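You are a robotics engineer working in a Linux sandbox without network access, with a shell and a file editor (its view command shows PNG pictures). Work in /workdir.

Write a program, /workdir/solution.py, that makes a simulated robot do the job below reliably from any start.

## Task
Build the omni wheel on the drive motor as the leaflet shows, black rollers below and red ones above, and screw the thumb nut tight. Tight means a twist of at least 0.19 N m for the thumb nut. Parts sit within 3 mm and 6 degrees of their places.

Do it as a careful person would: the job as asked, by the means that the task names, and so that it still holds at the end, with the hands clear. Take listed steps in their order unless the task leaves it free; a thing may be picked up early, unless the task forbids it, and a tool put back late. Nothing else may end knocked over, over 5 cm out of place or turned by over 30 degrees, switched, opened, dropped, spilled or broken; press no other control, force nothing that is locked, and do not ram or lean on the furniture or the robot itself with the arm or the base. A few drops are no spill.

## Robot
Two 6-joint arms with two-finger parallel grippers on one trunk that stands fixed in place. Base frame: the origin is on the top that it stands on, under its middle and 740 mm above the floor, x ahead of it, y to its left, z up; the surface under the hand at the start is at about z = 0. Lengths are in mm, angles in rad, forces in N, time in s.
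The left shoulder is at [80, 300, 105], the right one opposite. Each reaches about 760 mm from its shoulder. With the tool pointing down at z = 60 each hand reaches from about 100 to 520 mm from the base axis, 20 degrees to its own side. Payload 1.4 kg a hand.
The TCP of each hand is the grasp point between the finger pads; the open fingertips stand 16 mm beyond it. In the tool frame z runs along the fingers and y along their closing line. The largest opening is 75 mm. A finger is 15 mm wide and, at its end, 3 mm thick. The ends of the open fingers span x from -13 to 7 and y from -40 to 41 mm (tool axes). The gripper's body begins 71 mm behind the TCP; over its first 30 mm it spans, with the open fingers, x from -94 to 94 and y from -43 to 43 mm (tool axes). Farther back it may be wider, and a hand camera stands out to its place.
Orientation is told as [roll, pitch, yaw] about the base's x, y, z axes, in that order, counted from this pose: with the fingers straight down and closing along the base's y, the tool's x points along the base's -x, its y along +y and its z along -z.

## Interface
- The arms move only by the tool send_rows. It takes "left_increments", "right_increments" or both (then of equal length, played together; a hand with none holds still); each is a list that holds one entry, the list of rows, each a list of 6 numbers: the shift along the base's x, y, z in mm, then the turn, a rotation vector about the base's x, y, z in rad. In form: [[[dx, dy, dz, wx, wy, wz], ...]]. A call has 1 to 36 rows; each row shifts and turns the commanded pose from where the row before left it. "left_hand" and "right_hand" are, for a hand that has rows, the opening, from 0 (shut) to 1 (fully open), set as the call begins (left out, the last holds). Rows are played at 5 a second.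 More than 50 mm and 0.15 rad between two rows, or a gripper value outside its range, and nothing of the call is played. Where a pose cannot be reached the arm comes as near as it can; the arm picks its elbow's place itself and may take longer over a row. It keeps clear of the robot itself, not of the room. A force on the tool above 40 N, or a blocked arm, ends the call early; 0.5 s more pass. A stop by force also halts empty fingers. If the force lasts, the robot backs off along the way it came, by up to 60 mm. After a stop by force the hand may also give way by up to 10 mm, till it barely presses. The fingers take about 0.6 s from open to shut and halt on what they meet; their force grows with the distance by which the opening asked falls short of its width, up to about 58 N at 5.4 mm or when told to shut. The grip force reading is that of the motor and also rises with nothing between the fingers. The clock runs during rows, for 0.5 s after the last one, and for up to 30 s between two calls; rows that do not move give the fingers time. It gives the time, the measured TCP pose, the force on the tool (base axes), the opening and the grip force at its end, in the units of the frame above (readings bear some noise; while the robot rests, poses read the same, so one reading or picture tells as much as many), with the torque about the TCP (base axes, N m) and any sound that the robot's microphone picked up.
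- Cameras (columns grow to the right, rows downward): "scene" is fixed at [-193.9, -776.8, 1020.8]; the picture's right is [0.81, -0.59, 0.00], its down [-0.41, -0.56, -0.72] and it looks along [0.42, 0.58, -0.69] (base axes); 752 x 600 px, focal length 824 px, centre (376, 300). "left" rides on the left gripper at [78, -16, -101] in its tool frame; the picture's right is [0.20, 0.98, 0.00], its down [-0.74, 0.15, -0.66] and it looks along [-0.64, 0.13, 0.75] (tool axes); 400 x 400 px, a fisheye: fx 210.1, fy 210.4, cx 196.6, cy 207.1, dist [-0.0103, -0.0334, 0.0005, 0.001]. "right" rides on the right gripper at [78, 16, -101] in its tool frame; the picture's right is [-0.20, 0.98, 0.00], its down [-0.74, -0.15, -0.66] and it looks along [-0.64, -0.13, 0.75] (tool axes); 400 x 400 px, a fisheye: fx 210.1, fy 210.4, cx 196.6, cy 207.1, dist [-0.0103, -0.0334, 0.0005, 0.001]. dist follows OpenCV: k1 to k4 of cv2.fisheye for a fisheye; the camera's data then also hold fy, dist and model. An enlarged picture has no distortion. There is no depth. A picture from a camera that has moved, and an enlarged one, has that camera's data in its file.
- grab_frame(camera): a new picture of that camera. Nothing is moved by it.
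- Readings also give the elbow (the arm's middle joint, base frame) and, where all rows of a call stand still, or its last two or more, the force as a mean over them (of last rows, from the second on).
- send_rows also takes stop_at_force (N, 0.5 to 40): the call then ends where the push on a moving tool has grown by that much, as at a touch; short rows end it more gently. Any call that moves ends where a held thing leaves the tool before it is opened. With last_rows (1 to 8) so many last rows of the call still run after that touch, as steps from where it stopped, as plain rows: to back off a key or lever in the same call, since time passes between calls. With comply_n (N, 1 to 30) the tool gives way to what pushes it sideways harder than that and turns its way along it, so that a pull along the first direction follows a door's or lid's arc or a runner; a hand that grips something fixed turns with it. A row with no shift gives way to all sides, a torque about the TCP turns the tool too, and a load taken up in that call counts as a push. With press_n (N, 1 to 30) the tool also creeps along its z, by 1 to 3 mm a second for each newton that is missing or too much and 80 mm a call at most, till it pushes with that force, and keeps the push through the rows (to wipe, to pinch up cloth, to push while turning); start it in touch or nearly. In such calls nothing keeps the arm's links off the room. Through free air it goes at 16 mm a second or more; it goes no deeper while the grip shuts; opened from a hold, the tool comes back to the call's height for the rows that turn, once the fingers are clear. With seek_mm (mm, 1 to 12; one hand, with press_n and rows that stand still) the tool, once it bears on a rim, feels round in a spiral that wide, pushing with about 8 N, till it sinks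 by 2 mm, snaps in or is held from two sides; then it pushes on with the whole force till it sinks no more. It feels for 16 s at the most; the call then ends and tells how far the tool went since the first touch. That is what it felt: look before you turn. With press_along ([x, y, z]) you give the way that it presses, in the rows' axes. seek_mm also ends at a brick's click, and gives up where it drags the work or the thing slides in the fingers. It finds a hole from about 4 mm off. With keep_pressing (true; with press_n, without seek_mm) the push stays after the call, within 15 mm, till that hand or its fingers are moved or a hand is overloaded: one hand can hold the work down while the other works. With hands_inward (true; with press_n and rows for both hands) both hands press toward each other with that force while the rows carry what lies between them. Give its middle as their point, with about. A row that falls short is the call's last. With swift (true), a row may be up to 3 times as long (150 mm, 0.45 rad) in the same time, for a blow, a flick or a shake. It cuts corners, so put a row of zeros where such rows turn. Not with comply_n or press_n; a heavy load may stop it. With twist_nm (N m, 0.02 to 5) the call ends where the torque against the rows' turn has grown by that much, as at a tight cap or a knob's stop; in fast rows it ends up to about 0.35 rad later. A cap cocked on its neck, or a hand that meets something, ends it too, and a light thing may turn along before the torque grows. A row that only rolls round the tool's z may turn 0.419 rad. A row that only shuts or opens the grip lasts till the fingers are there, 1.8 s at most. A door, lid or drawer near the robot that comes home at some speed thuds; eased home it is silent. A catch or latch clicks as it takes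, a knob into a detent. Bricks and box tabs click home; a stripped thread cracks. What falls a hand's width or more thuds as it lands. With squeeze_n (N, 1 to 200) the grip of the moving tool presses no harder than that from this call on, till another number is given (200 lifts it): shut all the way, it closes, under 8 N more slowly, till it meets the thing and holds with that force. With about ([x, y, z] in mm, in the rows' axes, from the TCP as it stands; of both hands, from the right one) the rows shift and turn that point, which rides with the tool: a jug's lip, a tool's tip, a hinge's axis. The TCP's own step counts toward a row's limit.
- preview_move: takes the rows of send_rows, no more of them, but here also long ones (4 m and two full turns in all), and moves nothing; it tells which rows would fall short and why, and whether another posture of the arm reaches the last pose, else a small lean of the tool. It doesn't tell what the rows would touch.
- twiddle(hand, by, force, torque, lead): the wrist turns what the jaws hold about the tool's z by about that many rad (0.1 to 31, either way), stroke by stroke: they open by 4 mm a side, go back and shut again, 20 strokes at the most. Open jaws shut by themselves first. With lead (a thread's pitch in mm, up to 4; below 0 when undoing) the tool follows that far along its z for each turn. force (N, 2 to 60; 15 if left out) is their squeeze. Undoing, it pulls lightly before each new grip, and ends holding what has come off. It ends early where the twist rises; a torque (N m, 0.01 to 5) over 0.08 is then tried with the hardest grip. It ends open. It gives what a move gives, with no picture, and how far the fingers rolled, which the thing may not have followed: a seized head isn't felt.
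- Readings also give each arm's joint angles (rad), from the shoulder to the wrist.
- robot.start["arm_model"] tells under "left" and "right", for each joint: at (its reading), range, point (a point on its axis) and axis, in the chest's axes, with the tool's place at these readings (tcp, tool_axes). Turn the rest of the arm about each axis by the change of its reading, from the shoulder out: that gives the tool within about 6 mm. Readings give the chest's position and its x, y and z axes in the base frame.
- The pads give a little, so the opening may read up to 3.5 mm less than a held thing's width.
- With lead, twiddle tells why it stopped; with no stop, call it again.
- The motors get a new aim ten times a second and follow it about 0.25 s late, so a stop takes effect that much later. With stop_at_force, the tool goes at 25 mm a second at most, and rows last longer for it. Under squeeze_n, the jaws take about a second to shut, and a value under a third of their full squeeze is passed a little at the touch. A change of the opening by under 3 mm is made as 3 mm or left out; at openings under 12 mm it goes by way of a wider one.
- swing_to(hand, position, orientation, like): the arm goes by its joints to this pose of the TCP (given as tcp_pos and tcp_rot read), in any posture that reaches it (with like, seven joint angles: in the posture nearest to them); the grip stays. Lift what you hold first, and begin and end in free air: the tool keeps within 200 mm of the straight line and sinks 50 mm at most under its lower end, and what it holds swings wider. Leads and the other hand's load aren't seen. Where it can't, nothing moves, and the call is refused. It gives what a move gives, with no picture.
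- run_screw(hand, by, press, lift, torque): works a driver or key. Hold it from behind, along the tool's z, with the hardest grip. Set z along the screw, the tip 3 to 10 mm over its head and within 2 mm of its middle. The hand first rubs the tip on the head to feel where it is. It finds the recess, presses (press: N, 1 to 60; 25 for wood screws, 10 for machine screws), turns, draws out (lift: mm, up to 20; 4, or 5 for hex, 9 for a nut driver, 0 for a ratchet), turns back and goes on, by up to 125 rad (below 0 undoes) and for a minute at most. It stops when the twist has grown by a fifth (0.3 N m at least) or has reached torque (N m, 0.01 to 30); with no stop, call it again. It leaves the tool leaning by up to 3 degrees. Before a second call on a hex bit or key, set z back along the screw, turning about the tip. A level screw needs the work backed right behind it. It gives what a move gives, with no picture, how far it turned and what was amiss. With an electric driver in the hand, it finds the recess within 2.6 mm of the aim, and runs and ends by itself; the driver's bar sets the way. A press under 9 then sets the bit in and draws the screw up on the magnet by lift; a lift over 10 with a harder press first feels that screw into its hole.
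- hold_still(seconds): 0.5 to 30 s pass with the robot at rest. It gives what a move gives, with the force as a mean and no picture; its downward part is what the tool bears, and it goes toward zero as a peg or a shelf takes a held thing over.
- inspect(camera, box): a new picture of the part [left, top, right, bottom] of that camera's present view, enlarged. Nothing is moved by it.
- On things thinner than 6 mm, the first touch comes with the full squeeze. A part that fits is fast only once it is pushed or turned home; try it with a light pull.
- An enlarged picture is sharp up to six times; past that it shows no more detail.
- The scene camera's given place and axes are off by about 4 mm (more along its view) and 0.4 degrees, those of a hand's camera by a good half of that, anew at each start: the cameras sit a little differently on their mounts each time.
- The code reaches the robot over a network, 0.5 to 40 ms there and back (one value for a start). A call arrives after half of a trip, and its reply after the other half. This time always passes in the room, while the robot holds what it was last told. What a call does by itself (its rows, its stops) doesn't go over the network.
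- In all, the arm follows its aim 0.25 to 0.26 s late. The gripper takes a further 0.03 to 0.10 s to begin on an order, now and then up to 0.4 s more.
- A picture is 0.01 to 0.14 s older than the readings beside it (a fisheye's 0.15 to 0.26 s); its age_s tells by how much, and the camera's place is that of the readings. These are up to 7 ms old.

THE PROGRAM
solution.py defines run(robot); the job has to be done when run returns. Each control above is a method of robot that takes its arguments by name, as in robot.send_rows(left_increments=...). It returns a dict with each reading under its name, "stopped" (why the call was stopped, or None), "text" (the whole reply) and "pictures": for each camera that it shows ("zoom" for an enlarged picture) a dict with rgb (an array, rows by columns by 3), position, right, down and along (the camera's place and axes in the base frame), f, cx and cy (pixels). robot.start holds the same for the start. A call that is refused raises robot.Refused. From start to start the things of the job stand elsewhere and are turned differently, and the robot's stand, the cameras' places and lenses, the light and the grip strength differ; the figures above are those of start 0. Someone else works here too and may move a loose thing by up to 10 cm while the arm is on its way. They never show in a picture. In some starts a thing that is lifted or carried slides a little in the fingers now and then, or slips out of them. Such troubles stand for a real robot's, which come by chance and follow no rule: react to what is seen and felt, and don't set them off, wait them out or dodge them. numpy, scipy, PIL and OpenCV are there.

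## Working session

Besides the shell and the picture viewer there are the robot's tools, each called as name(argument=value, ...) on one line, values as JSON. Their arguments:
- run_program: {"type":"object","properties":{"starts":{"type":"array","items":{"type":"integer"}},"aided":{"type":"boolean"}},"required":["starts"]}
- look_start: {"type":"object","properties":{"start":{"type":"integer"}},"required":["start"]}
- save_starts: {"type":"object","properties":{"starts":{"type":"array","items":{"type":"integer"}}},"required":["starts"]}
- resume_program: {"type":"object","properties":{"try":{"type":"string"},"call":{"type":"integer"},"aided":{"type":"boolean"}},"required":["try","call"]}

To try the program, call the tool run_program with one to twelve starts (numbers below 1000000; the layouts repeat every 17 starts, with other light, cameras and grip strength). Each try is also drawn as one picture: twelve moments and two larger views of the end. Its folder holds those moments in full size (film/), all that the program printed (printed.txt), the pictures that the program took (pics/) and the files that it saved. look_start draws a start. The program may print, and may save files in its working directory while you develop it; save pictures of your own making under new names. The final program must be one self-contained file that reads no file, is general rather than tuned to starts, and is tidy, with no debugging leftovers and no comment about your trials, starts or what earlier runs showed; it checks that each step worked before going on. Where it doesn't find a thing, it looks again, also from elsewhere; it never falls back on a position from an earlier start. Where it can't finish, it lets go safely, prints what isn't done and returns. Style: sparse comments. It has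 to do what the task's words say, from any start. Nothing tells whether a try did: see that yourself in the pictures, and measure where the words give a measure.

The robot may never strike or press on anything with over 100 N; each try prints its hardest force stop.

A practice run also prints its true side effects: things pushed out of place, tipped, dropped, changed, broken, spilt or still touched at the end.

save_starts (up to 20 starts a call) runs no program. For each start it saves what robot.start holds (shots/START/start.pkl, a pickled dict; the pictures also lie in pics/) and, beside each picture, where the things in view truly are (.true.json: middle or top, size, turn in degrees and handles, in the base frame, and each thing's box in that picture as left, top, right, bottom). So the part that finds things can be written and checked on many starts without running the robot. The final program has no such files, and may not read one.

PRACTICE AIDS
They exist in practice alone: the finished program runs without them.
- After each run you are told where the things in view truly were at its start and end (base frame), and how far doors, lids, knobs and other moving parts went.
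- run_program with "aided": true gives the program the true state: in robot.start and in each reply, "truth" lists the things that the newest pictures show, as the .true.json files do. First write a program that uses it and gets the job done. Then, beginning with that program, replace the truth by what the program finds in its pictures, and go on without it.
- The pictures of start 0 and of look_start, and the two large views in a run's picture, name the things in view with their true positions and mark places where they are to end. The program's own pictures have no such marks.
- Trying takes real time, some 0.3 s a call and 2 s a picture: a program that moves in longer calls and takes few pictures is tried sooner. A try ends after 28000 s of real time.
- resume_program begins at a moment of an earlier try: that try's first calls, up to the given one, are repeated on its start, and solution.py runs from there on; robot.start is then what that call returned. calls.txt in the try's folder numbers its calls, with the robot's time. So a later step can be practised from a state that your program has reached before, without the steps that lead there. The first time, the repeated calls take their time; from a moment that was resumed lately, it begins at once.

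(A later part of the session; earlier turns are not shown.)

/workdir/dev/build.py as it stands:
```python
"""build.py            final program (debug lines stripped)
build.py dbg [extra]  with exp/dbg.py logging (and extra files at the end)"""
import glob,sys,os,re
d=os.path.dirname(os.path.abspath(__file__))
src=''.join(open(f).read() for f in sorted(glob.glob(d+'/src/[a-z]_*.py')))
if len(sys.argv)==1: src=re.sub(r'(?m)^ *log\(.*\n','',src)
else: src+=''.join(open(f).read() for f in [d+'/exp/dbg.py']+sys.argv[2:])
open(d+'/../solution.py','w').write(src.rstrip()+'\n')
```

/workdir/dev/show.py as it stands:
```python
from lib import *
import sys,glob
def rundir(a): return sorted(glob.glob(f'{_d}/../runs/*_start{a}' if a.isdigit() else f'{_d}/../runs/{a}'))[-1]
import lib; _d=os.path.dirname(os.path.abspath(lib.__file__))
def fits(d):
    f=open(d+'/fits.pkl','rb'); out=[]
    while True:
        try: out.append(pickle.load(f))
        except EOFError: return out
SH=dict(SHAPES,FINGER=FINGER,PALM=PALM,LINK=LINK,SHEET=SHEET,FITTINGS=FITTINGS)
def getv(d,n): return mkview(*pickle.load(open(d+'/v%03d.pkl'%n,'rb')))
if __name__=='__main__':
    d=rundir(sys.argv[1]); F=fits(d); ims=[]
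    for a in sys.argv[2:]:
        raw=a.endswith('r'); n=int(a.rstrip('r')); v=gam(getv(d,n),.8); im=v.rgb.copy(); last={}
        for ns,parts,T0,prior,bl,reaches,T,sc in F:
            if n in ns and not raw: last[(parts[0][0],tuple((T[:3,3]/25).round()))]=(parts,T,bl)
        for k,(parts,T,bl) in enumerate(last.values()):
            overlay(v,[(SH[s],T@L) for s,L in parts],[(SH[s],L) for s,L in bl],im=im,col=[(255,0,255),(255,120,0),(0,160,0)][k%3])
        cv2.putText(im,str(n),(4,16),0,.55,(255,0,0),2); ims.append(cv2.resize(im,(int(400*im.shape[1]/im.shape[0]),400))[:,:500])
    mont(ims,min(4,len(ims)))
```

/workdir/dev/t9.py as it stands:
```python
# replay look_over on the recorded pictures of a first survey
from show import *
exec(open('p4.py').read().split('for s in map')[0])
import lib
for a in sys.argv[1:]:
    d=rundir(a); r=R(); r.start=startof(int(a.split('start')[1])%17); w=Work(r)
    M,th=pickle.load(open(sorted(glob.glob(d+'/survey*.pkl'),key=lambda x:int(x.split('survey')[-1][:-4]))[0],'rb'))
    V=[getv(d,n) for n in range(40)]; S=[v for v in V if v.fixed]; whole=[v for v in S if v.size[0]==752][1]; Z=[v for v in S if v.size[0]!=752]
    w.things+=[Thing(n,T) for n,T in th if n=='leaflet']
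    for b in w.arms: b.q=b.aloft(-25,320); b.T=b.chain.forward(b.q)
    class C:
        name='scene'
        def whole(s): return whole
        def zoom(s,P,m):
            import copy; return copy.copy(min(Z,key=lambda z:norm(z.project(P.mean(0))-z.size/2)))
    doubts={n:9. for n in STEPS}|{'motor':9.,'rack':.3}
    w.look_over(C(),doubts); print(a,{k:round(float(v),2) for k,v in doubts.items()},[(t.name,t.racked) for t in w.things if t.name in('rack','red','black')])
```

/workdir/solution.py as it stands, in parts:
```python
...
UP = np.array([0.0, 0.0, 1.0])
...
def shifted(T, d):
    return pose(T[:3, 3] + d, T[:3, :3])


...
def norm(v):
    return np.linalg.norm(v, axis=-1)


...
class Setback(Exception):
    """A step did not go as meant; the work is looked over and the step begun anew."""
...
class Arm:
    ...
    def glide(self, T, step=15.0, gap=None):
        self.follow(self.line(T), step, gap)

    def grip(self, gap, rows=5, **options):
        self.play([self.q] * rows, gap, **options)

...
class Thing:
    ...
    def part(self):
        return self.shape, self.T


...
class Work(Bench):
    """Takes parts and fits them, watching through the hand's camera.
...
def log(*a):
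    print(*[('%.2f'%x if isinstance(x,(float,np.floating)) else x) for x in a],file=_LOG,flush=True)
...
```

```bash
cd /workdir/dev; sed -i 's/v.size\[0\]==752/v.f[0]<900/; s/v.size\[0\]!=752/v.f[0]>900/' t9.py; python3 t9.py 026_start135 026_start168 026_start142
cat > exp/f1.py <<'E'


# fault injection: drops after the lift or on the way, and a false "does not sit" followed by a setback
_F={}
_take0=Work.take
def _take(self,plan):
    if not _F:
        r=np.random.default_rng(int(self.scene.lens.rgb.sum())%100000)
        _F.update(n=0,drop={int(r.choice([1,2,3,4])),int(r.choice([0,5,10,11])),int(r.choice([6,7,8,9]))},loose={int(r.choice([0,5,10,11])),int(r.choice([1,4,6,9]))},r=r)
        log('INJECT',_F['drop'],_F['loose'])
    _take0(self,plan)
    k=len(self.wheel)-1
    if k in _F['drop']:
        _F['drop'].remove(k); arm=self.arm; r=_F['r']
        d=r.normal(0,7,3)*[1,1,0]
        if r.random()<.3 and norm((self.motor-arm.T)[:2,3])>230: d=(self.motor-arm.T)[:3,3]*[.3,.3,0]+30*UP; arm.glide(shifted(arm.T,30*UP))
        log('INJECT drop',plan.thing.name,d)
        arm.glide(shifted(arm.T,d)); arm.grip(60,4); arm.gap=0; arm.load=None
        raise Setback('injected drop')
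Work.take=_take
_sits0=Work.sits
def _sits(self,loose):
    k=len(self.wheel)-1
    if k in _F['loose']:
        _F['loose'].remove(k); self.loose=loose; log('INJECT loose',loose.part.name)
        raise Setback('injected loose')
    return _sits0(self,loose)
Work.sits=_sits
E
python3 build.py dbg exp/f1.py; cd ..; python3 -c "import solution" && rm -f log.txt fits.pkl locks.pkl
```

```text
026_start135 {'white': -0.29, 'black': -0.77, 'blue': 9.0, 'red': -0.85, 'yellow': -0.35, 'nut': -0.28, 'motor': -0.11, 'rack': 0.0} [('rack', False), ('black', True), ('black', True), ('black', True), ('black', True), ('red', True), ('red', True), ('red', True), ('red', True)]
026_start168 {'white': -0.26, 'black': -0.77, 'blue': 0.07, 'red': -0.85, 'yellow': -0.3, 'nut': -0.24, 'motor': -0.1, 'rack': 0.0} [('rack', False), ('black', True), ('black', True), ('black', True), ('black', True), ('red', True), ('red', True), ('red', True), ('red', True)]
026_start142 {'white': 9.0, 'black': 9.0, 'blue': -0.28, 'red': 9.0, 'yellow': -0.3, 'nut': 9.0, 'motor': 0.1, 'rack': 0.3} []
```

```bash
cd /workdir; wc -l solution.py dev/src/*.py; cat dev/exp/f1.py
```

```text
  1876 solution.py
    85 dev/src/a_base.py
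   202 dev/src/b_shapes.py
   330 dev/src/c_fit.py
    62 dev/src/d_kin.py
   236 dev/src/e_robot.py
   159 dev/src/f_plan.py
   196 dev/src/g_survey.py
   479 dev/src/h_work.py
    44 dev/src/z_main.py
  3669 total


# fault injection: drops after the lift or on the way, and a false "does not sit" followed by a setback
_F={}
_take0=Work.take
def _take(self,plan):
    if not _F:
        r=np.random.default_rng(int(self.scene.lens.rgb.sum())%100000)
        _F.update(n=0,drop={int(r.choice([1,2,3,4])),int(r.choice([0,5,10,11])),int(r.choice([6,7,8,9]))},loose={int(r.choice([0,5,10,11])),int(r.choice([1,4,6,9]))},r=r)
        log('INJECT',_F['drop'],_F['loose'])
    _take0(self,plan)
    k=len(self.wheel)-1
    if k in _F['drop']:
        _F['drop'].remove(k); arm=self.arm; r=_F['r']
        d=r.normal(0,7,3)*[1,1,0]
        if r.random()<.3 and norm((self.motor-arm.T)[:2,3])>230: d=(self.motor-arm.T)[:3,3]*[.3,.3,0]+30*UP; arm.glide(shifted(arm.T,30*UP))
        log('INJECT drop',plan.thing.name,d)
        arm.glide(shifted(arm.T,d)); arm.grip(60,4); arm.gap=0; arm.load=None
        raise Setback('injected drop')
Work.take=_take
_sits0=Work.sits
def _sits(self,loose):
    k=len(self.wheel)-1
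    if k in _F['loose']:
        _F['loose'].remove(k); self.loose=loose; log('INJECT loose',loose.part.name)
        raise Setback('injected loose')
    return _sits0(self,loose)
Work.sits=_sits
```

run_program(starts=[103,104,135,136,139,140,142,143,148,149,163,168])

```text
start 103: the program ran to its end; ended at 1267 s after 841 calls; force stops 0; side effects: none; picture: runs/028_start103/film.png
truly, at the start (base frame, mm): drive motor middle [309.0, 23.0, 72.0], turned 68.0 degrees; white star plate middle [156.0, 171.0, 6.0], turned 179.0 degrees; blue star plate middle [428.0, 455.0, 26.0], turned 125.0 degrees; yellow star plate middle [431.0, 244.0, 18.0], turned -90.0 degrees; black roller middle [251.0, -147.0, 22.0], turned -98.0 degrees; black roller middle [289.0, -243.0, 22.0], turned -98.0 degrees; black roller middle [350.0, -160.0, 22.0], turned -98.0 degrees; black roller middle [388.0, -256.0, 22.0], turned -98.0 degrees; red roller middle [239.0, -236.0, 22.0], turned -98.0 degrees; red roller middle [301.0, -153.0, 22.0], turned -98.0 degrees; red roller middle [338.0, -249.0, 22.0], turned -98.0 degrees; red roller middle [400.0, -166.0, 22.0], turned -98.0 degrees; thumb nut middle [459.0, 20.0, 8.0], turned 80.0 degrees; round block middle [431.0, 244.0, 7.0], turned -90.0 degrees; round block middle [310.0, 240.0, 7.0], turned -90.0 degrees; roller rack middle [320.0, -201.0, 13.0], turned -98.0 degrees
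truly, at the end (base frame, mm): drive motor middle [309.0, 23.0, 72.0], turned 68.0 degrees; white star plate middle [309.0, 23.0, 86.0], turned 158.0 degrees; blue star plate middle [309.0, 23.0, 106.0], turned -22.0 degrees; yellow star plate middle [309.0, 23.0, 124.0], turned 158.0 degrees; black roller middle [326.0, 66.0, 89.0], turned -22.0 degrees; black roller middle [292.0, -20.0, 89.0], turned 158.0 degrees; black roller middle [352.0, 5.0, 89.0], turned -112.0 degrees; black roller middle [266.0, 39.0, 89.0], turned -112.0 degrees; red roller middle [291.0, 65.0, 117.0], turned 23.0 degrees; red roller middle [267.0, 5.0, 117.0], turned -67.0 degrees; red roller middle [326.0, -20.0, 117.0], turned -157.0 degrees; red roller middle [352.0, 40.0, 117.0], turned -66.0 degrees; thumb nut middle [309.0, 23.0, 135.0], turned 128.0 degrees; round block middle [310.0, 240.0, 7.0], turned -90.0 degrees; roller rack middle [319.0, -201.0, 13.0], turned -97.0 degrees; round block middle [468.0, 447.0, 7.0], turned -61.0 degrees
Setback: injected drop
Setback: injected loose
Setback: the blue lies elsewhere
Setback: injected drop
Setback: the red needs another hold
Setback: the red lies elsewhere
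Setback: injected loose
Setback: injected drop
The wheel is built and the nut is tight.

start 104: the program ran to its end; ended at 1157 s after 817 calls; force stops 0; side effects: none; picture: runs/028_start104/film.png
truly, at the start (base frame, mm): drive motor middle [232.0, 80.0, 72.0], turned -13.0 degrees; white star plate middle [219.0, 259.0, 18.0], turned 18.0 degrees; blue star plate middle [225.0, 534.0, 14.0], turned -135.0 degrees; yellow star plate middle [375.0, 350.0, 18.0], turned -82.0 degrees; black roller middle [186.0, -119.0, 22.0], turned -86.0 degrees; black roller middle [243.0, -205.0, 22.0], turned -86.0 degrees; black roller middle [286.0, -111.0, 22.0], turned -86.0 degrees; black roller middle [343.0, -197.0, 22.0], turned -86.0 degrees; red roller middle [193.0, -209.0, 22.0], turned -86.0 degrees; red roller middle [236.0, -115.0, 22.0], turned -86.0 degrees; red roller middle [293.0, -201.0, 22.0], turned -86.0 degrees; red roller middle [336.0, -108.0, 22.0], turned -86.0 degrees; thumb nut middle [349.0, 90.0, 8.0], turned 15.0 degrees; round block middle [375.0, 350.0, 7.0], turned -82.0 degrees; round block middle [241.0, 291.0, 7.0], turned -87.0 degrees; roller rack middle [265.0, -158.0, 13.0], turned -86.0 degrees
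truly, at the end (base frame, mm): drive motor middle [232.0, 80.0, 72.0], turned -13.0 degrees; white star plate middle [232.0, 80.0, 86.0], turned 78.0 degrees; blue star plate middle [232.0, 80.0, 106.0], turned 78.0 degrees; yellow star plate middle [232.0, 80.0, 124.0], turned 168.0 degrees; black roller middle [277.0, 70.0, 89.0], turned -102.0 degrees; black roller middle [222.0, 35.0, 89.0], turned -12.0 degrees; black roller middle [187.0, 90.0, 89.0], turned -103.0 degrees; black roller middle [242.0, 125.0, 89.0], turned -12.0 degrees; red roller middle [194.0, 55.0, 117.0], turned -57.0 degrees; red roller middle [271.0, 105.0, 117.0], turned -58.0 degrees; red roller middle [207.0, 119.0, 117.0], turned 33.0 degrees; red roller middle [257.0, 41.0, 117.0], turned 33.0 degrees; thumb nut middle [232.0, 80.0, 135.0], turned 162.0 degrees; round block middle [240.0, 291.0, 7.0], turned -87.0 degrees; round block middle [310.0, 493.0, 7.0], turned -53.0 degrees; round block middle [375.0, 350.0, 7.0], turned -82.0 degrees
Setback: injected drop
Setback: injected loose
Setback: injected drop
Setback: injected drop
Setback: the nut needs another hold
Setback: injected loose
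The wheel is built and the nut is tight.

start 135: the program ran to its end; ended at 1354 s after 1068 calls; force stops 0; side effects: none; picture: runs/028_start135/film.png
truly, at the start (base frame, mm): drive motor middle [348.0, 52.0, 72.0], turned 153.0 degrees; white star plate middle [186.0, 137.0, 6.0], turned -90.0 degrees; blue star plate middle [205.0, 422.0, 23.0], turned -33.0 degrees; yellow star plate middle [442.0, 227.0, 18.0], turned -83.0 degrees; black roller middle [280.0, -142.0, 22.0], turned -77.0 degrees; black roller middle [349.0, -218.0, 22.0], turned -77.0 degrees; black roller middle [378.0, -120.0, 22.0], turned -77.0 degrees; black roller middle [446.0, -196.0, 22.0], turned -77.0 degrees; red roller middle [300.0, -229.0, 22.0], turned -77.0 degrees; red roller middle [329.0, -131.0, 22.0], turned -77.0 degrees; red roller middle [398.0, -207.0, 22.0], turned -77.0 degrees; red roller middle [426.0, -108.0, 22.0], turned -77.0 degrees; thumb nut middle [577.0, -188.0, 8.0], turned -140.0 degrees; round block middle [442.0, 227.0, 7.0], turned -83.0 degrees; round block middle [310.0, 240.0, 7.0], turned -90.0 degrees; roller rack middle [364.0, -169.0, 13.0], turned -77.0 degrees
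truly, at the end (base frame, mm): drive motor middle [348.0, 52.0, 72.0], turned 153.0 degrees; white star plate middle [348.0, 52.0, 86.0], turned -28.0 degrees; blue star plate middle [348.0, 52.0, 106.0], turned -118.0 degrees; yellow star plate middle [348.0, 52.0, 124.0], turned -118.0 degrees; black roller middle [327.0, 11.0, 89.0], turned -28.0 degrees; black roller middle [369.0, 93.0, 89.0], turned -28.0 degrees; black roller middle [307.0, 73.0, 89.0], turned -118.0 degrees; black roller middle [389.0, 31.0, 89.0], turned 62.0 degrees; red roller middle [334.0, 96.0, 117.0], turned 17.0 degrees; red roller middle [392.0, 65.0, 117.0], turned -73.0 degrees; red roller middle [361.0, 8.0, 117.0], turned 17.0 degrees; red roller middle [303.0, 38.0, 117.0], turned -73.0 degrees; thumb nut middle [348.0, 52.0, 135.0], turned -103.0 degrees; round block middle [247.0, 391.0, 7.0], turned -97.0 degrees; round block middle [310.0, 240.0, 7.0], turned -90.0 degrees; roller rack middle [364.0, -169.0, 13.0], turned -77.0 degrees
Setback: stopped in row 6 (left hand): the held thing left the tool; the commanded pose is now the measured one
Setback: injected drop
Setback: the black roller does not go in
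Setback: injected drop
Setback: injected loose
Setback: injected drop
Setback: the red needs another hold
Setback: injected loose
The wheel is built and the nut is tight.

start 136: the program ran to its end; ended at 1327 s after 1015 calls; force stops 0; side effects: none; picture: runs/028_start136/film.png
truly, at the start (base frame, mm): drive motor middle [306.0, -49.0, 72.0], turned -79.0 degrees; white star plate middle [257.0, 181.0, 20.0], turned -108.0 degrees; blue star plate middle [344.0, 416.0, 14.0], turned -60.0 degrees; yellow star plate middle [432.0, 213.0, 18.0], turned -110.0 degrees; black roller middle [356.0, -203.0, 22.0], turned -117.0 degrees; black roller middle [359.0, -306.0, 22.0], turned -117.0 degrees; black roller middle [445.0, -249.0, 22.0], turned -117.0 degrees; black roller middle [448.0, -352.0, 22.0], turned -117.0 degrees; red roller middle [315.0, -283.0, 22.0], turned -117.0 degrees; red roller middle [400.0, -226.0, 22.0], turned -117.0 degrees; red roller middle [403.0, -329.0, 22.0], turned -117.0 degrees; red roller middle [489.0, -272.0, 22.0], turned -117.0 degrees; thumb nut middle [477.0, 35.0, 8.0], turned -148.0 degrees; roller rack middle [402.0, -278.0, 13.0], turned -117.0 degrees; round block middle [397.0, 352.0, 7.0], turned -115.0 degrees; round block middle [432.0, 213.0, 7.0], turned -110.0 degrees
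truly, at the end (base frame, mm): drive motor middle [306.0, -50.0, 72.0], turned -79.0 degrees; white star plate middle [306.0, -49.0, 86.0], turned 100.0 degrees; blue star plate middle [306.0, -50.0, 106.0], turned -169.0 degrees; yellow star plate middle [306.0, -50.0, 124.0], turned -169.0 degrees; black roller middle [314.0, -95.0, 89.0], turned -169.0 degrees; black roller middle [261.0, -58.0, 89.0], turned -80.0 degrees; black roller middle [352.0, -41.0, 89.0], turned -80.0 degrees; red roller middle [280.0, -88.0, 117.0], turned 146.0 degrees; red roller middle [268.0, -25.0, 117.0], turned 56.0 degrees; red roller middle [332.0, -12.0, 117.0], turned -34.0 degrees; red roller middle [344.0, -76.0, 117.0], turned -124.0 degrees; thumb nut middle [306.0, -50.0, 135.0], turned -111.0 degrees; round block middle [397.0, 352.0, 7.0], turned -115.0 degrees; round block middle [276.0, 195.0, 7.0], turned -117.0 degrees; roller rack middle [402.0, -278.0, 13.0], turned -117.0 degrees; round block middle [432.0, 213.0, 7.0], turned -110.0 degrees
Setback: the white lies elsewhere
Setback: injected drop
Setback: injected drop
Setback: the black is not where it was
Setback: injected loose
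Setback: injected drop
Setback: the red needs another hold
Setback: injected loose
The wheel is built and the nut is tight.

start 139: the program ran to its end; ended at 416 s after 322 calls; force stops 0; side effects: none; picture: runs/028_start139/film.png
truly, at the start (base frame, mm): drive motor middle [304.0, -117.0, 72.0], turned 18.0 degrees; white star plate middle [299.0, 98.0, 15.0], turned 91.0 degrees; blue star plate middle [344.0, 333.0, 21.0], turned 33.0 degrees; yellow star plate middle [445.0, 77.0, 18.0], turned -97.0 degrees; black roller middle [173.0, -302.0, 22.0], turned -74.0 degrees; black roller middle [246.0, -374.0, 22.0], turned -74.0 degrees; black roller middle [269.0, -274.0, 22.0], turned -74.0 degrees; black roller middle [342.0, -346.0, 22.0], turned -74.0 degrees; red roller middle [198.0, -388.0, 22.0], turned -74.0 degrees; red roller middle [221.0, -288.0, 22.0], turned -74.0 degrees; red roller middle [294.0, -360.0, 22.0], turned -74.0 degrees; red roller middle [317.0, -260.0, 22.0], turned -74.0 degrees; thumb nut middle [550.0, -341.0, 8.0], turned -131.0 degrees; round block middle [402.0, 281.0, 7.0], turned -104.0 degrees; roller rack middle [258.0, -324.0, 13.0], turned -74.0 degrees; round block middle [330.0, 145.0, 7.0], turned -94.0 degrees
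truly, at the end (base frame, mm): drive motor middle [304.0, -117.0, 72.0], turned 18.0 degrees; white star plate middle [304.0, -117.0, 86.0], turned 18.0 degrees; blue star plate middle [344.0, 333.0, 21.0], turned 33.0 degrees; yellow star plate middle [445.0, 77.0, 18.0], turned -97.0 degrees; black roller middle [172.0, -303.0, 22.0], turned -74.0 degrees; black roller middle [290.0, -74.0, 89.0], turned 18.0 degrees; black roller middle [260.0, -131.0, 89.0], turned -72.0 degrees; black roller middle [347.0, -102.0, 89.0], turned -72.0 degrees; red roller middle [197.0, -389.0, 22.0], turned -74.0 degrees; red roller middle [220.0, -289.0, 22.0], turned -74.0 degrees; red roller middle [293.0, -361.0, 22.0], turned -74.0 degrees; red roller middle [316.0, -261.0, 22.0], turned -74.0 degrees; thumb nut middle [550.0, -341.0, 8.0], turned -131.0 degrees; roller rack middle [257.0, -325.0, 13.0], turned -74.0 degrees; round block middle [402.0, 281.0, 7.0], turned -104.0 degrees; round block middle [330.0, 146.0, 7.0], turned -94.0 degrees
Setback: the black lies too near the arm for this hold
Setback: the black lies too near the arm for this hold
Setback: injected drop
Setback: no black part is in sight and in reach
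Setback: no black part is in sight and in reach
Setback: no black part is in sight and in reach
Setback: no black part is in sight and in reach
Setback: no black part is in sight and in reach
Setback: no black part is in sight and in reach
Setback: no black part is in sight and in reach
Not done: the nut is not tight; parts not fitted: 1 black, 1 blue, 4 red, 1 yellow, 1 nut

start 140: the program ran to its end; ended at 1248 s after 896 calls; force stops 0; side effects: none; picture: runs/028_start140/film.png
truly, at the start (base frame, mm): drive motor middle [318.0, 1.0, 72.0], turned 115.0 degrees; white star plate middle [183.0, -111.0, 6.0], turned 69.0 degrees; blue star plate middle [-150.0, 103.0, 24.0], turned 131.0 degrees; yellow star plate middle [173.0, 175.0, 18.0], turned -59.0 degrees; black roller middle [332.0, -287.0, 22.0], turned -20.0 degrees; black roller middle [434.0, -270.0, 22.0], turned -20.0 degrees; black roller middle [366.0, -193.0, 22.0], turned -20.0 degrees; black roller middle [468.0, -176.0, 22.0], turned -20.0 degrees; red roller middle [417.0, -317.0, 22.0], turned -20.0 degrees; red roller middle [349.0, -240.0, 22.0], turned -20.0 degrees; red roller middle [451.0, -223.0, 22.0], turned -20.0 degrees; red roller middle [383.0, -146.0, 22.0], turned -20.0 degrees; thumb nut middle [471.0, -55.0, 8.0], turned 11.0 degrees; wheel leaflet middle [404.0, 284.0, 133.0], turned -44.0 degrees; roller rack middle [400.0, -231.0, 13.0], turned -20.0 degrees; round block middle [173.0, 175.0, 7.0], turned -59.0 degrees
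truly, at the end (base frame, mm): drive motor middle [318.0, 1.0, 72.0], turned 115.0 degrees; white star plate middle [318.0, 1.0, 86.0], turned 26.0 degrees; blue star plate middle [318.0, 1.0, 106.0], turned -65.0 degrees; yellow star plate middle [317.0, 1.0, 124.0], turned -65.0 degrees; black roller middle [337.0, -41.0, 89.0], turned 26.0 degrees; black roller middle [359.0, 20.0, 89.0], turned 115.0 degrees; black roller middle [276.0, -19.0, 89.0], turned 116.0 degrees; black roller middle [298.0, 42.0, 89.0], turned 26.0 degrees; red roller middle [334.0, 44.0, 117.0], turned -20.0 degrees; red roller middle [361.0, -14.0, 117.0], turned 70.0 degrees; red roller middle [275.0, 17.0, 117.0], turned 70.0 degrees; red roller middle [302.0, -42.0, 117.0], turned -20.0 degrees; thumb nut middle [318.0, 1.0, 135.0], turned 94.0 degrees; wheel leaflet middle [404.0, 284.0, 133.0], turned -44.0 degrees; round block middle [174.0, 178.0, 7.0], turned -59.0 degrees; roller rack middle [400.0, -232.0, 13.0], turned -20.0 degrees
Setback: the motor lies elsewhere
Setback: injected loose
Setback: injected drop
Setback: the blue lies elsewhere
Setback: injected drop
Setback: the motor lies elsewhere
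Setback: injected drop
Setback: stopped in row 6 (left hand): the held thing left the tool; the commanded pose is now the measured one
Setback: injected loose
The wheel is built and the nut is tight.

start 142: the program ran to its end; ended at 657 s after 646 calls; force stops 0; side effects: none; picture: runs/028_start142/film.png
truly, at the start (base frame, mm): drive motor middle [348.0, 47.0, 72.0], turned -4.0 degrees; white star plate middle [179.0, 155.0, 6.0], turned -174.0 degrees; blue star plate middle [454.0, 469.0, 14.0], turned -84.0 degrees; yellow star plate middle [433.0, 202.0, 18.0], turned -72.0 degrees; black roller middle [243.0, -96.0, 22.0], turned -93.0 degrees; black roller middle [288.0, -188.0, 22.0], turned -93.0 degrees; black roller middle [343.0, -101.0, 22.0], turned -93.0 degrees; black roller middle [388.0, -193.0, 22.0], turned -93.0 degrees; red roller middle [238.0, -186.0, 22.0], turned -93.0 degrees; red roller middle [293.0, -98.0, 22.0], turned -93.0 degrees; red roller middle [338.0, -191.0, 22.0], turned -93.0 degrees; red roller middle [393.0, -103.0, 22.0], turned -93.0 degrees; thumb nut middle [489.0, -21.0, 8.0], turned -109.0 degrees; round block middle [433.0, 202.0, 7.0], turned -72.0 degrees; round block middle [310.0, 240.0, 7.0], turned -90.0 degrees; round block middle [367.0, 417.0, 7.0], turned -73.0 degrees
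truly, at the end (base frame, mm): drive motor middle [348.0, 47.0, 72.0], turned -4.0 degrees; white star plate middle [347.0, 47.0, 86.0], turned 176.0 degrees; blue star plate middle [454.0, 469.0, 14.0], turned -84.0 degrees; yellow star plate middle [433.0, 202.0, 18.0], turned -72.0 degrees; black roller middle [393.0, 45.0, 89.0], turned -94.0 degrees; black roller middle [344.0, 1.0, 89.0], turned -4.0 degrees; black roller middle [351.0, 93.0, 89.0], turned 176.0 degrees; black roller middle [388.0, -189.0, 27.0], turned -103.0 degrees; red roller middle [294.0, -98.0, 22.0], turned -93.0 degrees; red roller middle [339.0, -191.0, 22.0], turned -93.0 degrees; red roller middle [393.0, -104.0, 22.0], turned -93.0 degrees; thumb nut middle [489.0, -21.0, 8.0], turned -109.0 degrees; round block middle [367.0, 417.0, 7.0], turned -73.0 degrees; round block middle [310.0, 240.0, 7.0], turned -90.0 degrees; roller rack middle [317.0, -145.0, 13.0], turned -93.0 degrees; round block middle [433.0, 202.0, 7.0], turned -72.0 degrees
Setback: injected loose
Setback: injected drop
Setback: the black is out of sight
Setback: the black lies elsewhere
Setback: the black lies elsewhere
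Setback: the black is out of sight
Setback: the black is out of sight
Setback: the black is out of sight
Setback: the black is out of sight
Setback: the black is out of sight
Setback: the black is out of sight
Setback: the black lies elsewhere
Not done: the nut is not tight; parts not fitted: 1 black, 1 blue, 4 red, 1 yellow, 1 nut

start 143: the program ran to its end; ended at 1086 s after 771 calls; force stops 0; side effects: none; picture: runs/028_start143/film.png
truly, at the start (base frame, mm): drive motor middle [322.0, 116.0, 72.0], turned 7.0 degrees; white star plate middle [399.0, 451.0, 6.0], turned 131.0 degrees; blue star plate middle [200.0, 374.0, 14.0], turned -81.0 degrees; yellow star plate middle [464.0, 264.0, 18.0], turned -93.0 degrees; black roller middle [310.0, -141.0, 22.0], turned -117.0 degrees; black roller middle [314.0, -244.0, 22.0], turned -117.0 degrees; black roller middle [400.0, -186.0, 22.0], turned -117.0 degrees; black roller middle [404.0, -289.0, 22.0], turned -117.0 degrees; red roller middle [270.0, -221.0, 22.0], turned -117.0 degrees; red roller middle [355.0, -163.0, 22.0], turned -117.0 degrees; red roller middle [359.0, -266.0, 22.0], turned -117.0 degrees; red roller middle [444.0, -208.0, 22.0], turned -117.0 degrees; thumb nut middle [467.0, 36.0, 8.0], turned -155.0 degrees; round block middle [464.0, 264.0, 7.0], turned -93.0 degrees; roller rack middle [357.0, -215.0, 13.0], turned -117.0 degrees; round block middle [300.0, 390.0, 7.0], turned -90.0 degrees
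truly, at the end (base frame, mm): drive motor middle [322.0, 116.0, 72.0], turned 7.0 degrees; white star plate middle [322.0, 116.0, 86.0], turned -173.0 degrees; blue star plate middle [322.0, 116.0, 106.0], turned -82.0 degrees; yellow star plate middle [322.0, 116.0, 124.0], turned -83.0 degrees; black roller middle [328.0, 71.0, 89.0], turned 7.0 degrees; black roller middle [368.0, 122.0, 89.0], turned -83.0 degrees; black roller middle [316.0, 161.0, 89.0], turned 7.0 degrees; black roller middle [277.0, 109.0, 89.0], turned -83.0 degrees; red roller middle [350.0, 153.0, 117.0], turned -37.0 degrees; red roller middle [358.0, 89.0, 117.0], turned 53.0 degrees; red roller middle [294.0, 80.0, 117.0], turned -37.0 degrees; red roller middle [286.0, 144.0, 117.0], turned -127.0 degrees; thumb nut middle [322.0, 116.0, 135.0], turned -32.0 degrees; round block middle [300.0, 390.0, 7.0], turned -90.0 degrees; round block middle [260.0, 240.0, 7.0], turned -90.0 degrees; roller rack middle [356.0, -215.0, 13.0], turned -116.0 degrees
Setback: the white lies elsewhere
Setback: injected drop
Setback: injected loose
Setback: injected drop
Setback: injected loose
Setback: injected drop
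The wheel is built and the nut is tight.

start 148: the program ran to its end; ended at 779 s after 561 calls; force stops 0; side effects: none; picture: runs/028_start148/film.png
truly, at the start (base frame, mm): drive motor middle [346.0, -3.0, 72.0], turned 58.0 degrees; white star plate middle [330.0, 167.0, 19.0], turned -92.0 degrees; blue star plate middle [306.0, 385.0, 24.0], turned -6.0 degrees; yellow star plate middle [470.0, 249.0, 18.0], turned -97.0 degrees; black roller middle [316.0, -188.0, 22.0], turned -107.0 degrees; black roller middle [337.0, -289.0, 22.0], turned -107.0 degrees; black roller middle [411.0, -217.0, 22.0], turned -107.0 degrees; black roller middle [433.0, -318.0, 22.0], turned -107.0 degrees; red roller middle [290.0, -274.0, 22.0], turned -107.0 degrees; red roller middle [364.0, -203.0, 22.0], turned -107.0 degrees; red roller middle [385.0, -303.0, 22.0], turned -107.0 degrees; red roller middle [459.0, -232.0, 22.0], turned -107.0 degrees; thumb nut middle [497.0, 109.0, 8.0], turned 38.0 degrees; roller rack middle [375.0, -253.0, 13.0], turned -107.0 degrees; round block middle [470.0, 249.0, 7.0], turned -97.0 degrees; round block middle [341.0, 198.0, 7.0], turned -82.0 degrees
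truly, at the end (base frame, mm): drive motor middle [346.0, -3.0, 72.0], turned 58.0 degrees; white star plate middle [346.0, -3.0, 86.0], turned -122.0 degrees; blue star plate middle [346.0, -3.0, 106.0], turned -122.0 degrees; yellow star plate middle [470.0, 249.0, 18.0], turned -97.0 degrees; black roller middle [321.0, -42.0, 89.0], turned 148.0 degrees; black roller middle [307.0, 21.0, 89.0], turned -122.0 degrees; black roller middle [384.0, -28.0, 89.0], turned -122.0 degrees; black roller middle [371.0, 36.0, 89.0], turned 148.0 degrees; red roller middle [337.0, 42.0, 117.0], turned -168.0 degrees; red roller middle [361.0, -196.0, 28.0], turned -107.0 degrees; red roller middle [391.0, 7.0, 117.0], turned 102.0 degrees; red roller middle [301.0, -13.0, 117.0], turned -78.0 degrees; thumb nut middle [497.0, 109.0, 8.0], turned 38.0 degrees; round block middle [258.0, 368.0, 7.0], turned -124.0 degrees; roller rack middle [375.0, -253.0, 13.0], turned -107.0 degrees; round block middle [342.0, 197.0, 7.0], turned -82.0 degrees
Setback: injected drop
Setback: injected loose
Setback: injected loose
Setback: injected drop
Setback: injected drop
Setback: the red lies elsewhere
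Setback: the red lies elsewhere
Setback: the hand does not get to the red
Setback: the red lies elsewhere
Setback: the red lies elsewhere
Setback: the red is out of sight
Setback: the red lies elsewhere
Setback: the red lies elsewhere
Setback: the red lies elsewhere
Not done: the nut is not tight; parts not fitted: 1 red, 1 yellow, 1 nut

start 149: the program ran to its end; ended at 1258 s after 917 calls; force stops 0; side effects: none; picture: runs/028_start149/film.png
truly, at the start (base frame, mm): drive motor middle [273.0, -50.0, 72.0], turned 90.0 degrees; white star plate middle [189.0, 310.0, 6.0], turned -174.0 degrees; blue star plate middle [455.0, 383.0, 23.0], turned -82.0 degrees; yellow star plate middle [368.0, 198.0, 18.0], turned -91.0 degrees; black roller middle [259.0, -200.0, 22.0], turned -111.0 degrees; black roller middle [274.0, -302.0, 22.0], turned -111.0 degrees; black roller middle [352.0, -236.0, 22.0], turned -111.0 degrees; black roller middle [367.0, -337.0, 22.0], turned -111.0 degrees; red roller middle [227.0, -284.0, 22.0], turned -111.0 degrees; red roller middle [306.0, -218.0, 22.0], turned -111.0 degrees; red roller middle [320.0, -320.0, 22.0], turned -111.0 degrees; red roller middle [399.0, -253.0, 22.0], turned -111.0 degrees; thumb nut middle [411.0, -108.0, 8.0], turned -144.0 degrees; round block middle [410.0, 343.0, 7.0], turned -79.0 degrees; round block middle [368.0, 198.0, 7.0], turned -91.0 degrees; roller rack middle [313.0, -269.0, 13.0], turned -111.0 degrees
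truly, at the end (base frame, mm): drive motor middle [273.0, -50.0, 72.0], turned 90.0 degrees; white star plate middle [273.0, -50.0, 86.0], turned 179.0 degrees; blue star plate middle [273.0, -50.0, 106.0], turned 180.0 degrees; yellow star plate middle [273.0, -50.0, 124.0], turned 180.0 degrees; black roller middle [319.0, -51.0, 89.0], turned -91.0 degrees; black roller middle [272.0, -96.0, 89.0], turned 179.0 degrees; black roller middle [227.0, -49.0, 89.0], turned -91.0 degrees; black roller middle [274.0, -4.0, 89.0], turned -1.0 degrees; red roller middle [241.0, -83.0, 117.0], turned -45.0 degrees; red roller middle [240.0, -18.0, 117.0], turned -135.0 degrees; red roller middle [306.0, -18.0, 117.0], turned 135.0 degrees; red roller middle [305.0, -84.0, 117.0], turned -135.0 degrees; thumb nut middle [273.0, -50.0, 135.0], turned -62.0 degrees; roller rack middle [316.0, -269.0, 13.0], turned -111.0 degrees; round block middle [410.0, 342.0, 7.0], turned -79.0 degrees; round block middle [260.0, 190.0, 7.0], turned -90.0 degrees
Setback: the white lies elsewhere
Setback: injected drop
Setback: the white lies too near the arm for this hold
Setback: the hand does not get to the white
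Setback: injected drop
Setback: injected drop
Setback: injected loose
Setback: injected loose
The wheel is built and the nut is tight.

start 163: the program ran to its end; ended at 1257 s after 928 calls; force stops 0; side effects: none; picture: runs/028_start163/film.png
truly, at the start (base frame, mm): drive motor middle [481.0, 47.0, 72.0], turned 103.0 degrees; white star plate middle [413.0, -182.0, 6.0], turned -49.0 degrees; blue star plate middle [694.0, 124.0, 14.0], turned 43.0 degrees; yellow star plate middle [666.0, -149.0, 18.0], turned -172.0 degrees; black roller middle [231.0, -28.0, 22.0], turned -166.0 degrees; black roller middle [155.0, -99.0, 22.0], turned -166.0 degrees; black roller middle [255.0, -125.0, 22.0], turned -166.0 degrees; black roller middle [180.0, -196.0, 22.0], turned -166.0 degrees; red roller middle [143.0, -50.0, 22.0], turned -166.0 degrees; red roller middle [243.0, -77.0, 22.0], turned -166.0 degrees; red roller middle [167.0, -147.0, 22.0], turned -166.0 degrees; red roller middle [267.0, -174.0, 22.0], turned -166.0 degrees; thumb nut middle [536.0, -201.0, 8.0], turned -72.0 degrees; wheel leaflet middle [439.0, -389.0, 133.0], turned 179.0 degrees; roller rack middle [205.0, -112.0, 13.0], turned -166.0 degrees; round block middle [666.0, -149.0, 7.0], turned -172.0 degrees
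truly, at the end (base frame, mm): drive motor middle [481.0, 47.0, 72.0], turned 103.0 degrees; white star plate middle [481.0, 47.0, 86.0], turned 13.0 degrees; blue star plate middle [481.0, 47.0, 106.0], turned 13.0 degrees; yellow star plate middle [481.0, 47.0, 124.0], turned -167.0 degrees; black roller middle [470.0, 91.0, 89.0], turned 13.0 degrees; black roller middle [525.0, 57.0, 89.0], turned 103.0 degrees; black roller middle [491.0, 2.0, 89.0], turned -167.0 degrees; black roller middle [436.0, 37.0, 89.0], turned 103.0 degrees; red roller middle [506.0, 86.0, 117.0], turned -32.0 degrees; red roller middle [457.0, 8.0, 117.0], turned 148.0 degrees; red roller middle [520.0, 23.0, 117.0], turned -122.0 degrees; red roller middle [442.0, 71.0, 117.0], turned 58.0 degrees; thumb nut middle [481.0, 47.0, 135.0], turned 6.0 degrees; wheel leaflet middle [439.0, -389.0, 133.0], turned 179.0 degrees; roller rack middle [205.0, -111.0, 13.0], turned -166.0 degrees
Setback: injected drop
Setback: injected loose
Setback: injected loose
Setback: injected drop
Setback: the black is out of sight
Setback: injected drop
The wheel is built and the nut is tight.

start 168: the program ran to its end; ended at 1414 s after 1005 calls; force stops 0; side effects: none; picture: runs/028_start168/film.png
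truly, at the start (base frame, mm): drive motor middle [456.0, -13.0, 72.0], turned 49.0 degrees; white star plate middle [143.0, 29.0, 6.0], turned -11.0 degrees; blue star plate middle [420.0, 429.0, 23.0], turned 174.0 degrees; yellow star plate middle [452.0, 205.0, 18.0], turned -81.0 degrees; black roller middle [392.0, -170.0, 22.0], turned -97.0 degrees; black roller middle [431.0, -266.0, 22.0], turned -97.0 degrees; black roller middle [492.0, -182.0, 22.0], turned -97.0 degrees; black roller middle [531.0, -278.0, 22.0], turned -97.0 degrees; red roller middle [382.0, -260.0, 22.0], turned -97.0 degrees; red roller middle [442.0, -176.0, 22.0], turned -97.0 degrees; red roller middle [481.0, -272.0, 22.0], turned -97.0 degrees; red roller middle [541.0, -188.0, 22.0], turned -97.0 degrees; thumb nut middle [278.0, 35.0, 8.0], turned -143.0 degrees; round block middle [310.0, 240.0, 7.0], turned -90.0 degrees; round block middle [452.0, 205.0, 7.0], turned -81.0 degrees; roller rack middle [462.0, -224.0, 13.0], turned -97.0 degrees
truly, at the end (base frame, mm): drive motor middle [456.0, -13.0, 72.0], turned 49.0 degrees; white star plate middle [457.0, -13.0, 86.0], turned 49.0 degrees; blue star plate middle [456.0, -13.0, 106.0], turned 49.0 degrees; yellow star plate middle [456.0, -13.0, 124.0], turned 139.0 degrees; black roller middle [426.0, -47.0, 89.0], turned 139.0 degrees; black roller middle [491.0, -44.0, 89.0], turned -131.0 degrees; black roller middle [421.0, 16.0, 89.0], turned -131.0 degrees; black roller middle [486.0, 22.0, 89.0], turned -41.0 degrees; red roller middle [502.0, -11.0, 117.0], turned -86.0 degrees; red roller middle [459.0, -59.0, 117.0], turned -176.0 degrees; red roller middle [453.0, 32.0, 117.0], turned -176.0 degrees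; red roller middle [410.0, -17.0, 117.0], turned -86.0 degrees; thumb nut middle [456.0, -13.0, 135.0], turned -59.0 degrees; round block middle [365.0, 427.0, 7.0], turned -98.0 degrees; round block middle [310.0, 240.0, 7.0], turned -90.0 degrees; round block middle [453.0, 205.0, 7.0], turned -82.0 degrees
Setback: the white lies elsewhere
Setback: injected drop
Setback: the black needs another hold
Setback: the black lies elsewhere
Setback: the blue lies elsewhere
Setback: injected drop
Setback: the red roller does not go in
Setback: injected loose
Setback: injected drop
Setback: injected loose
The wheel is built and the nut is tight.
```

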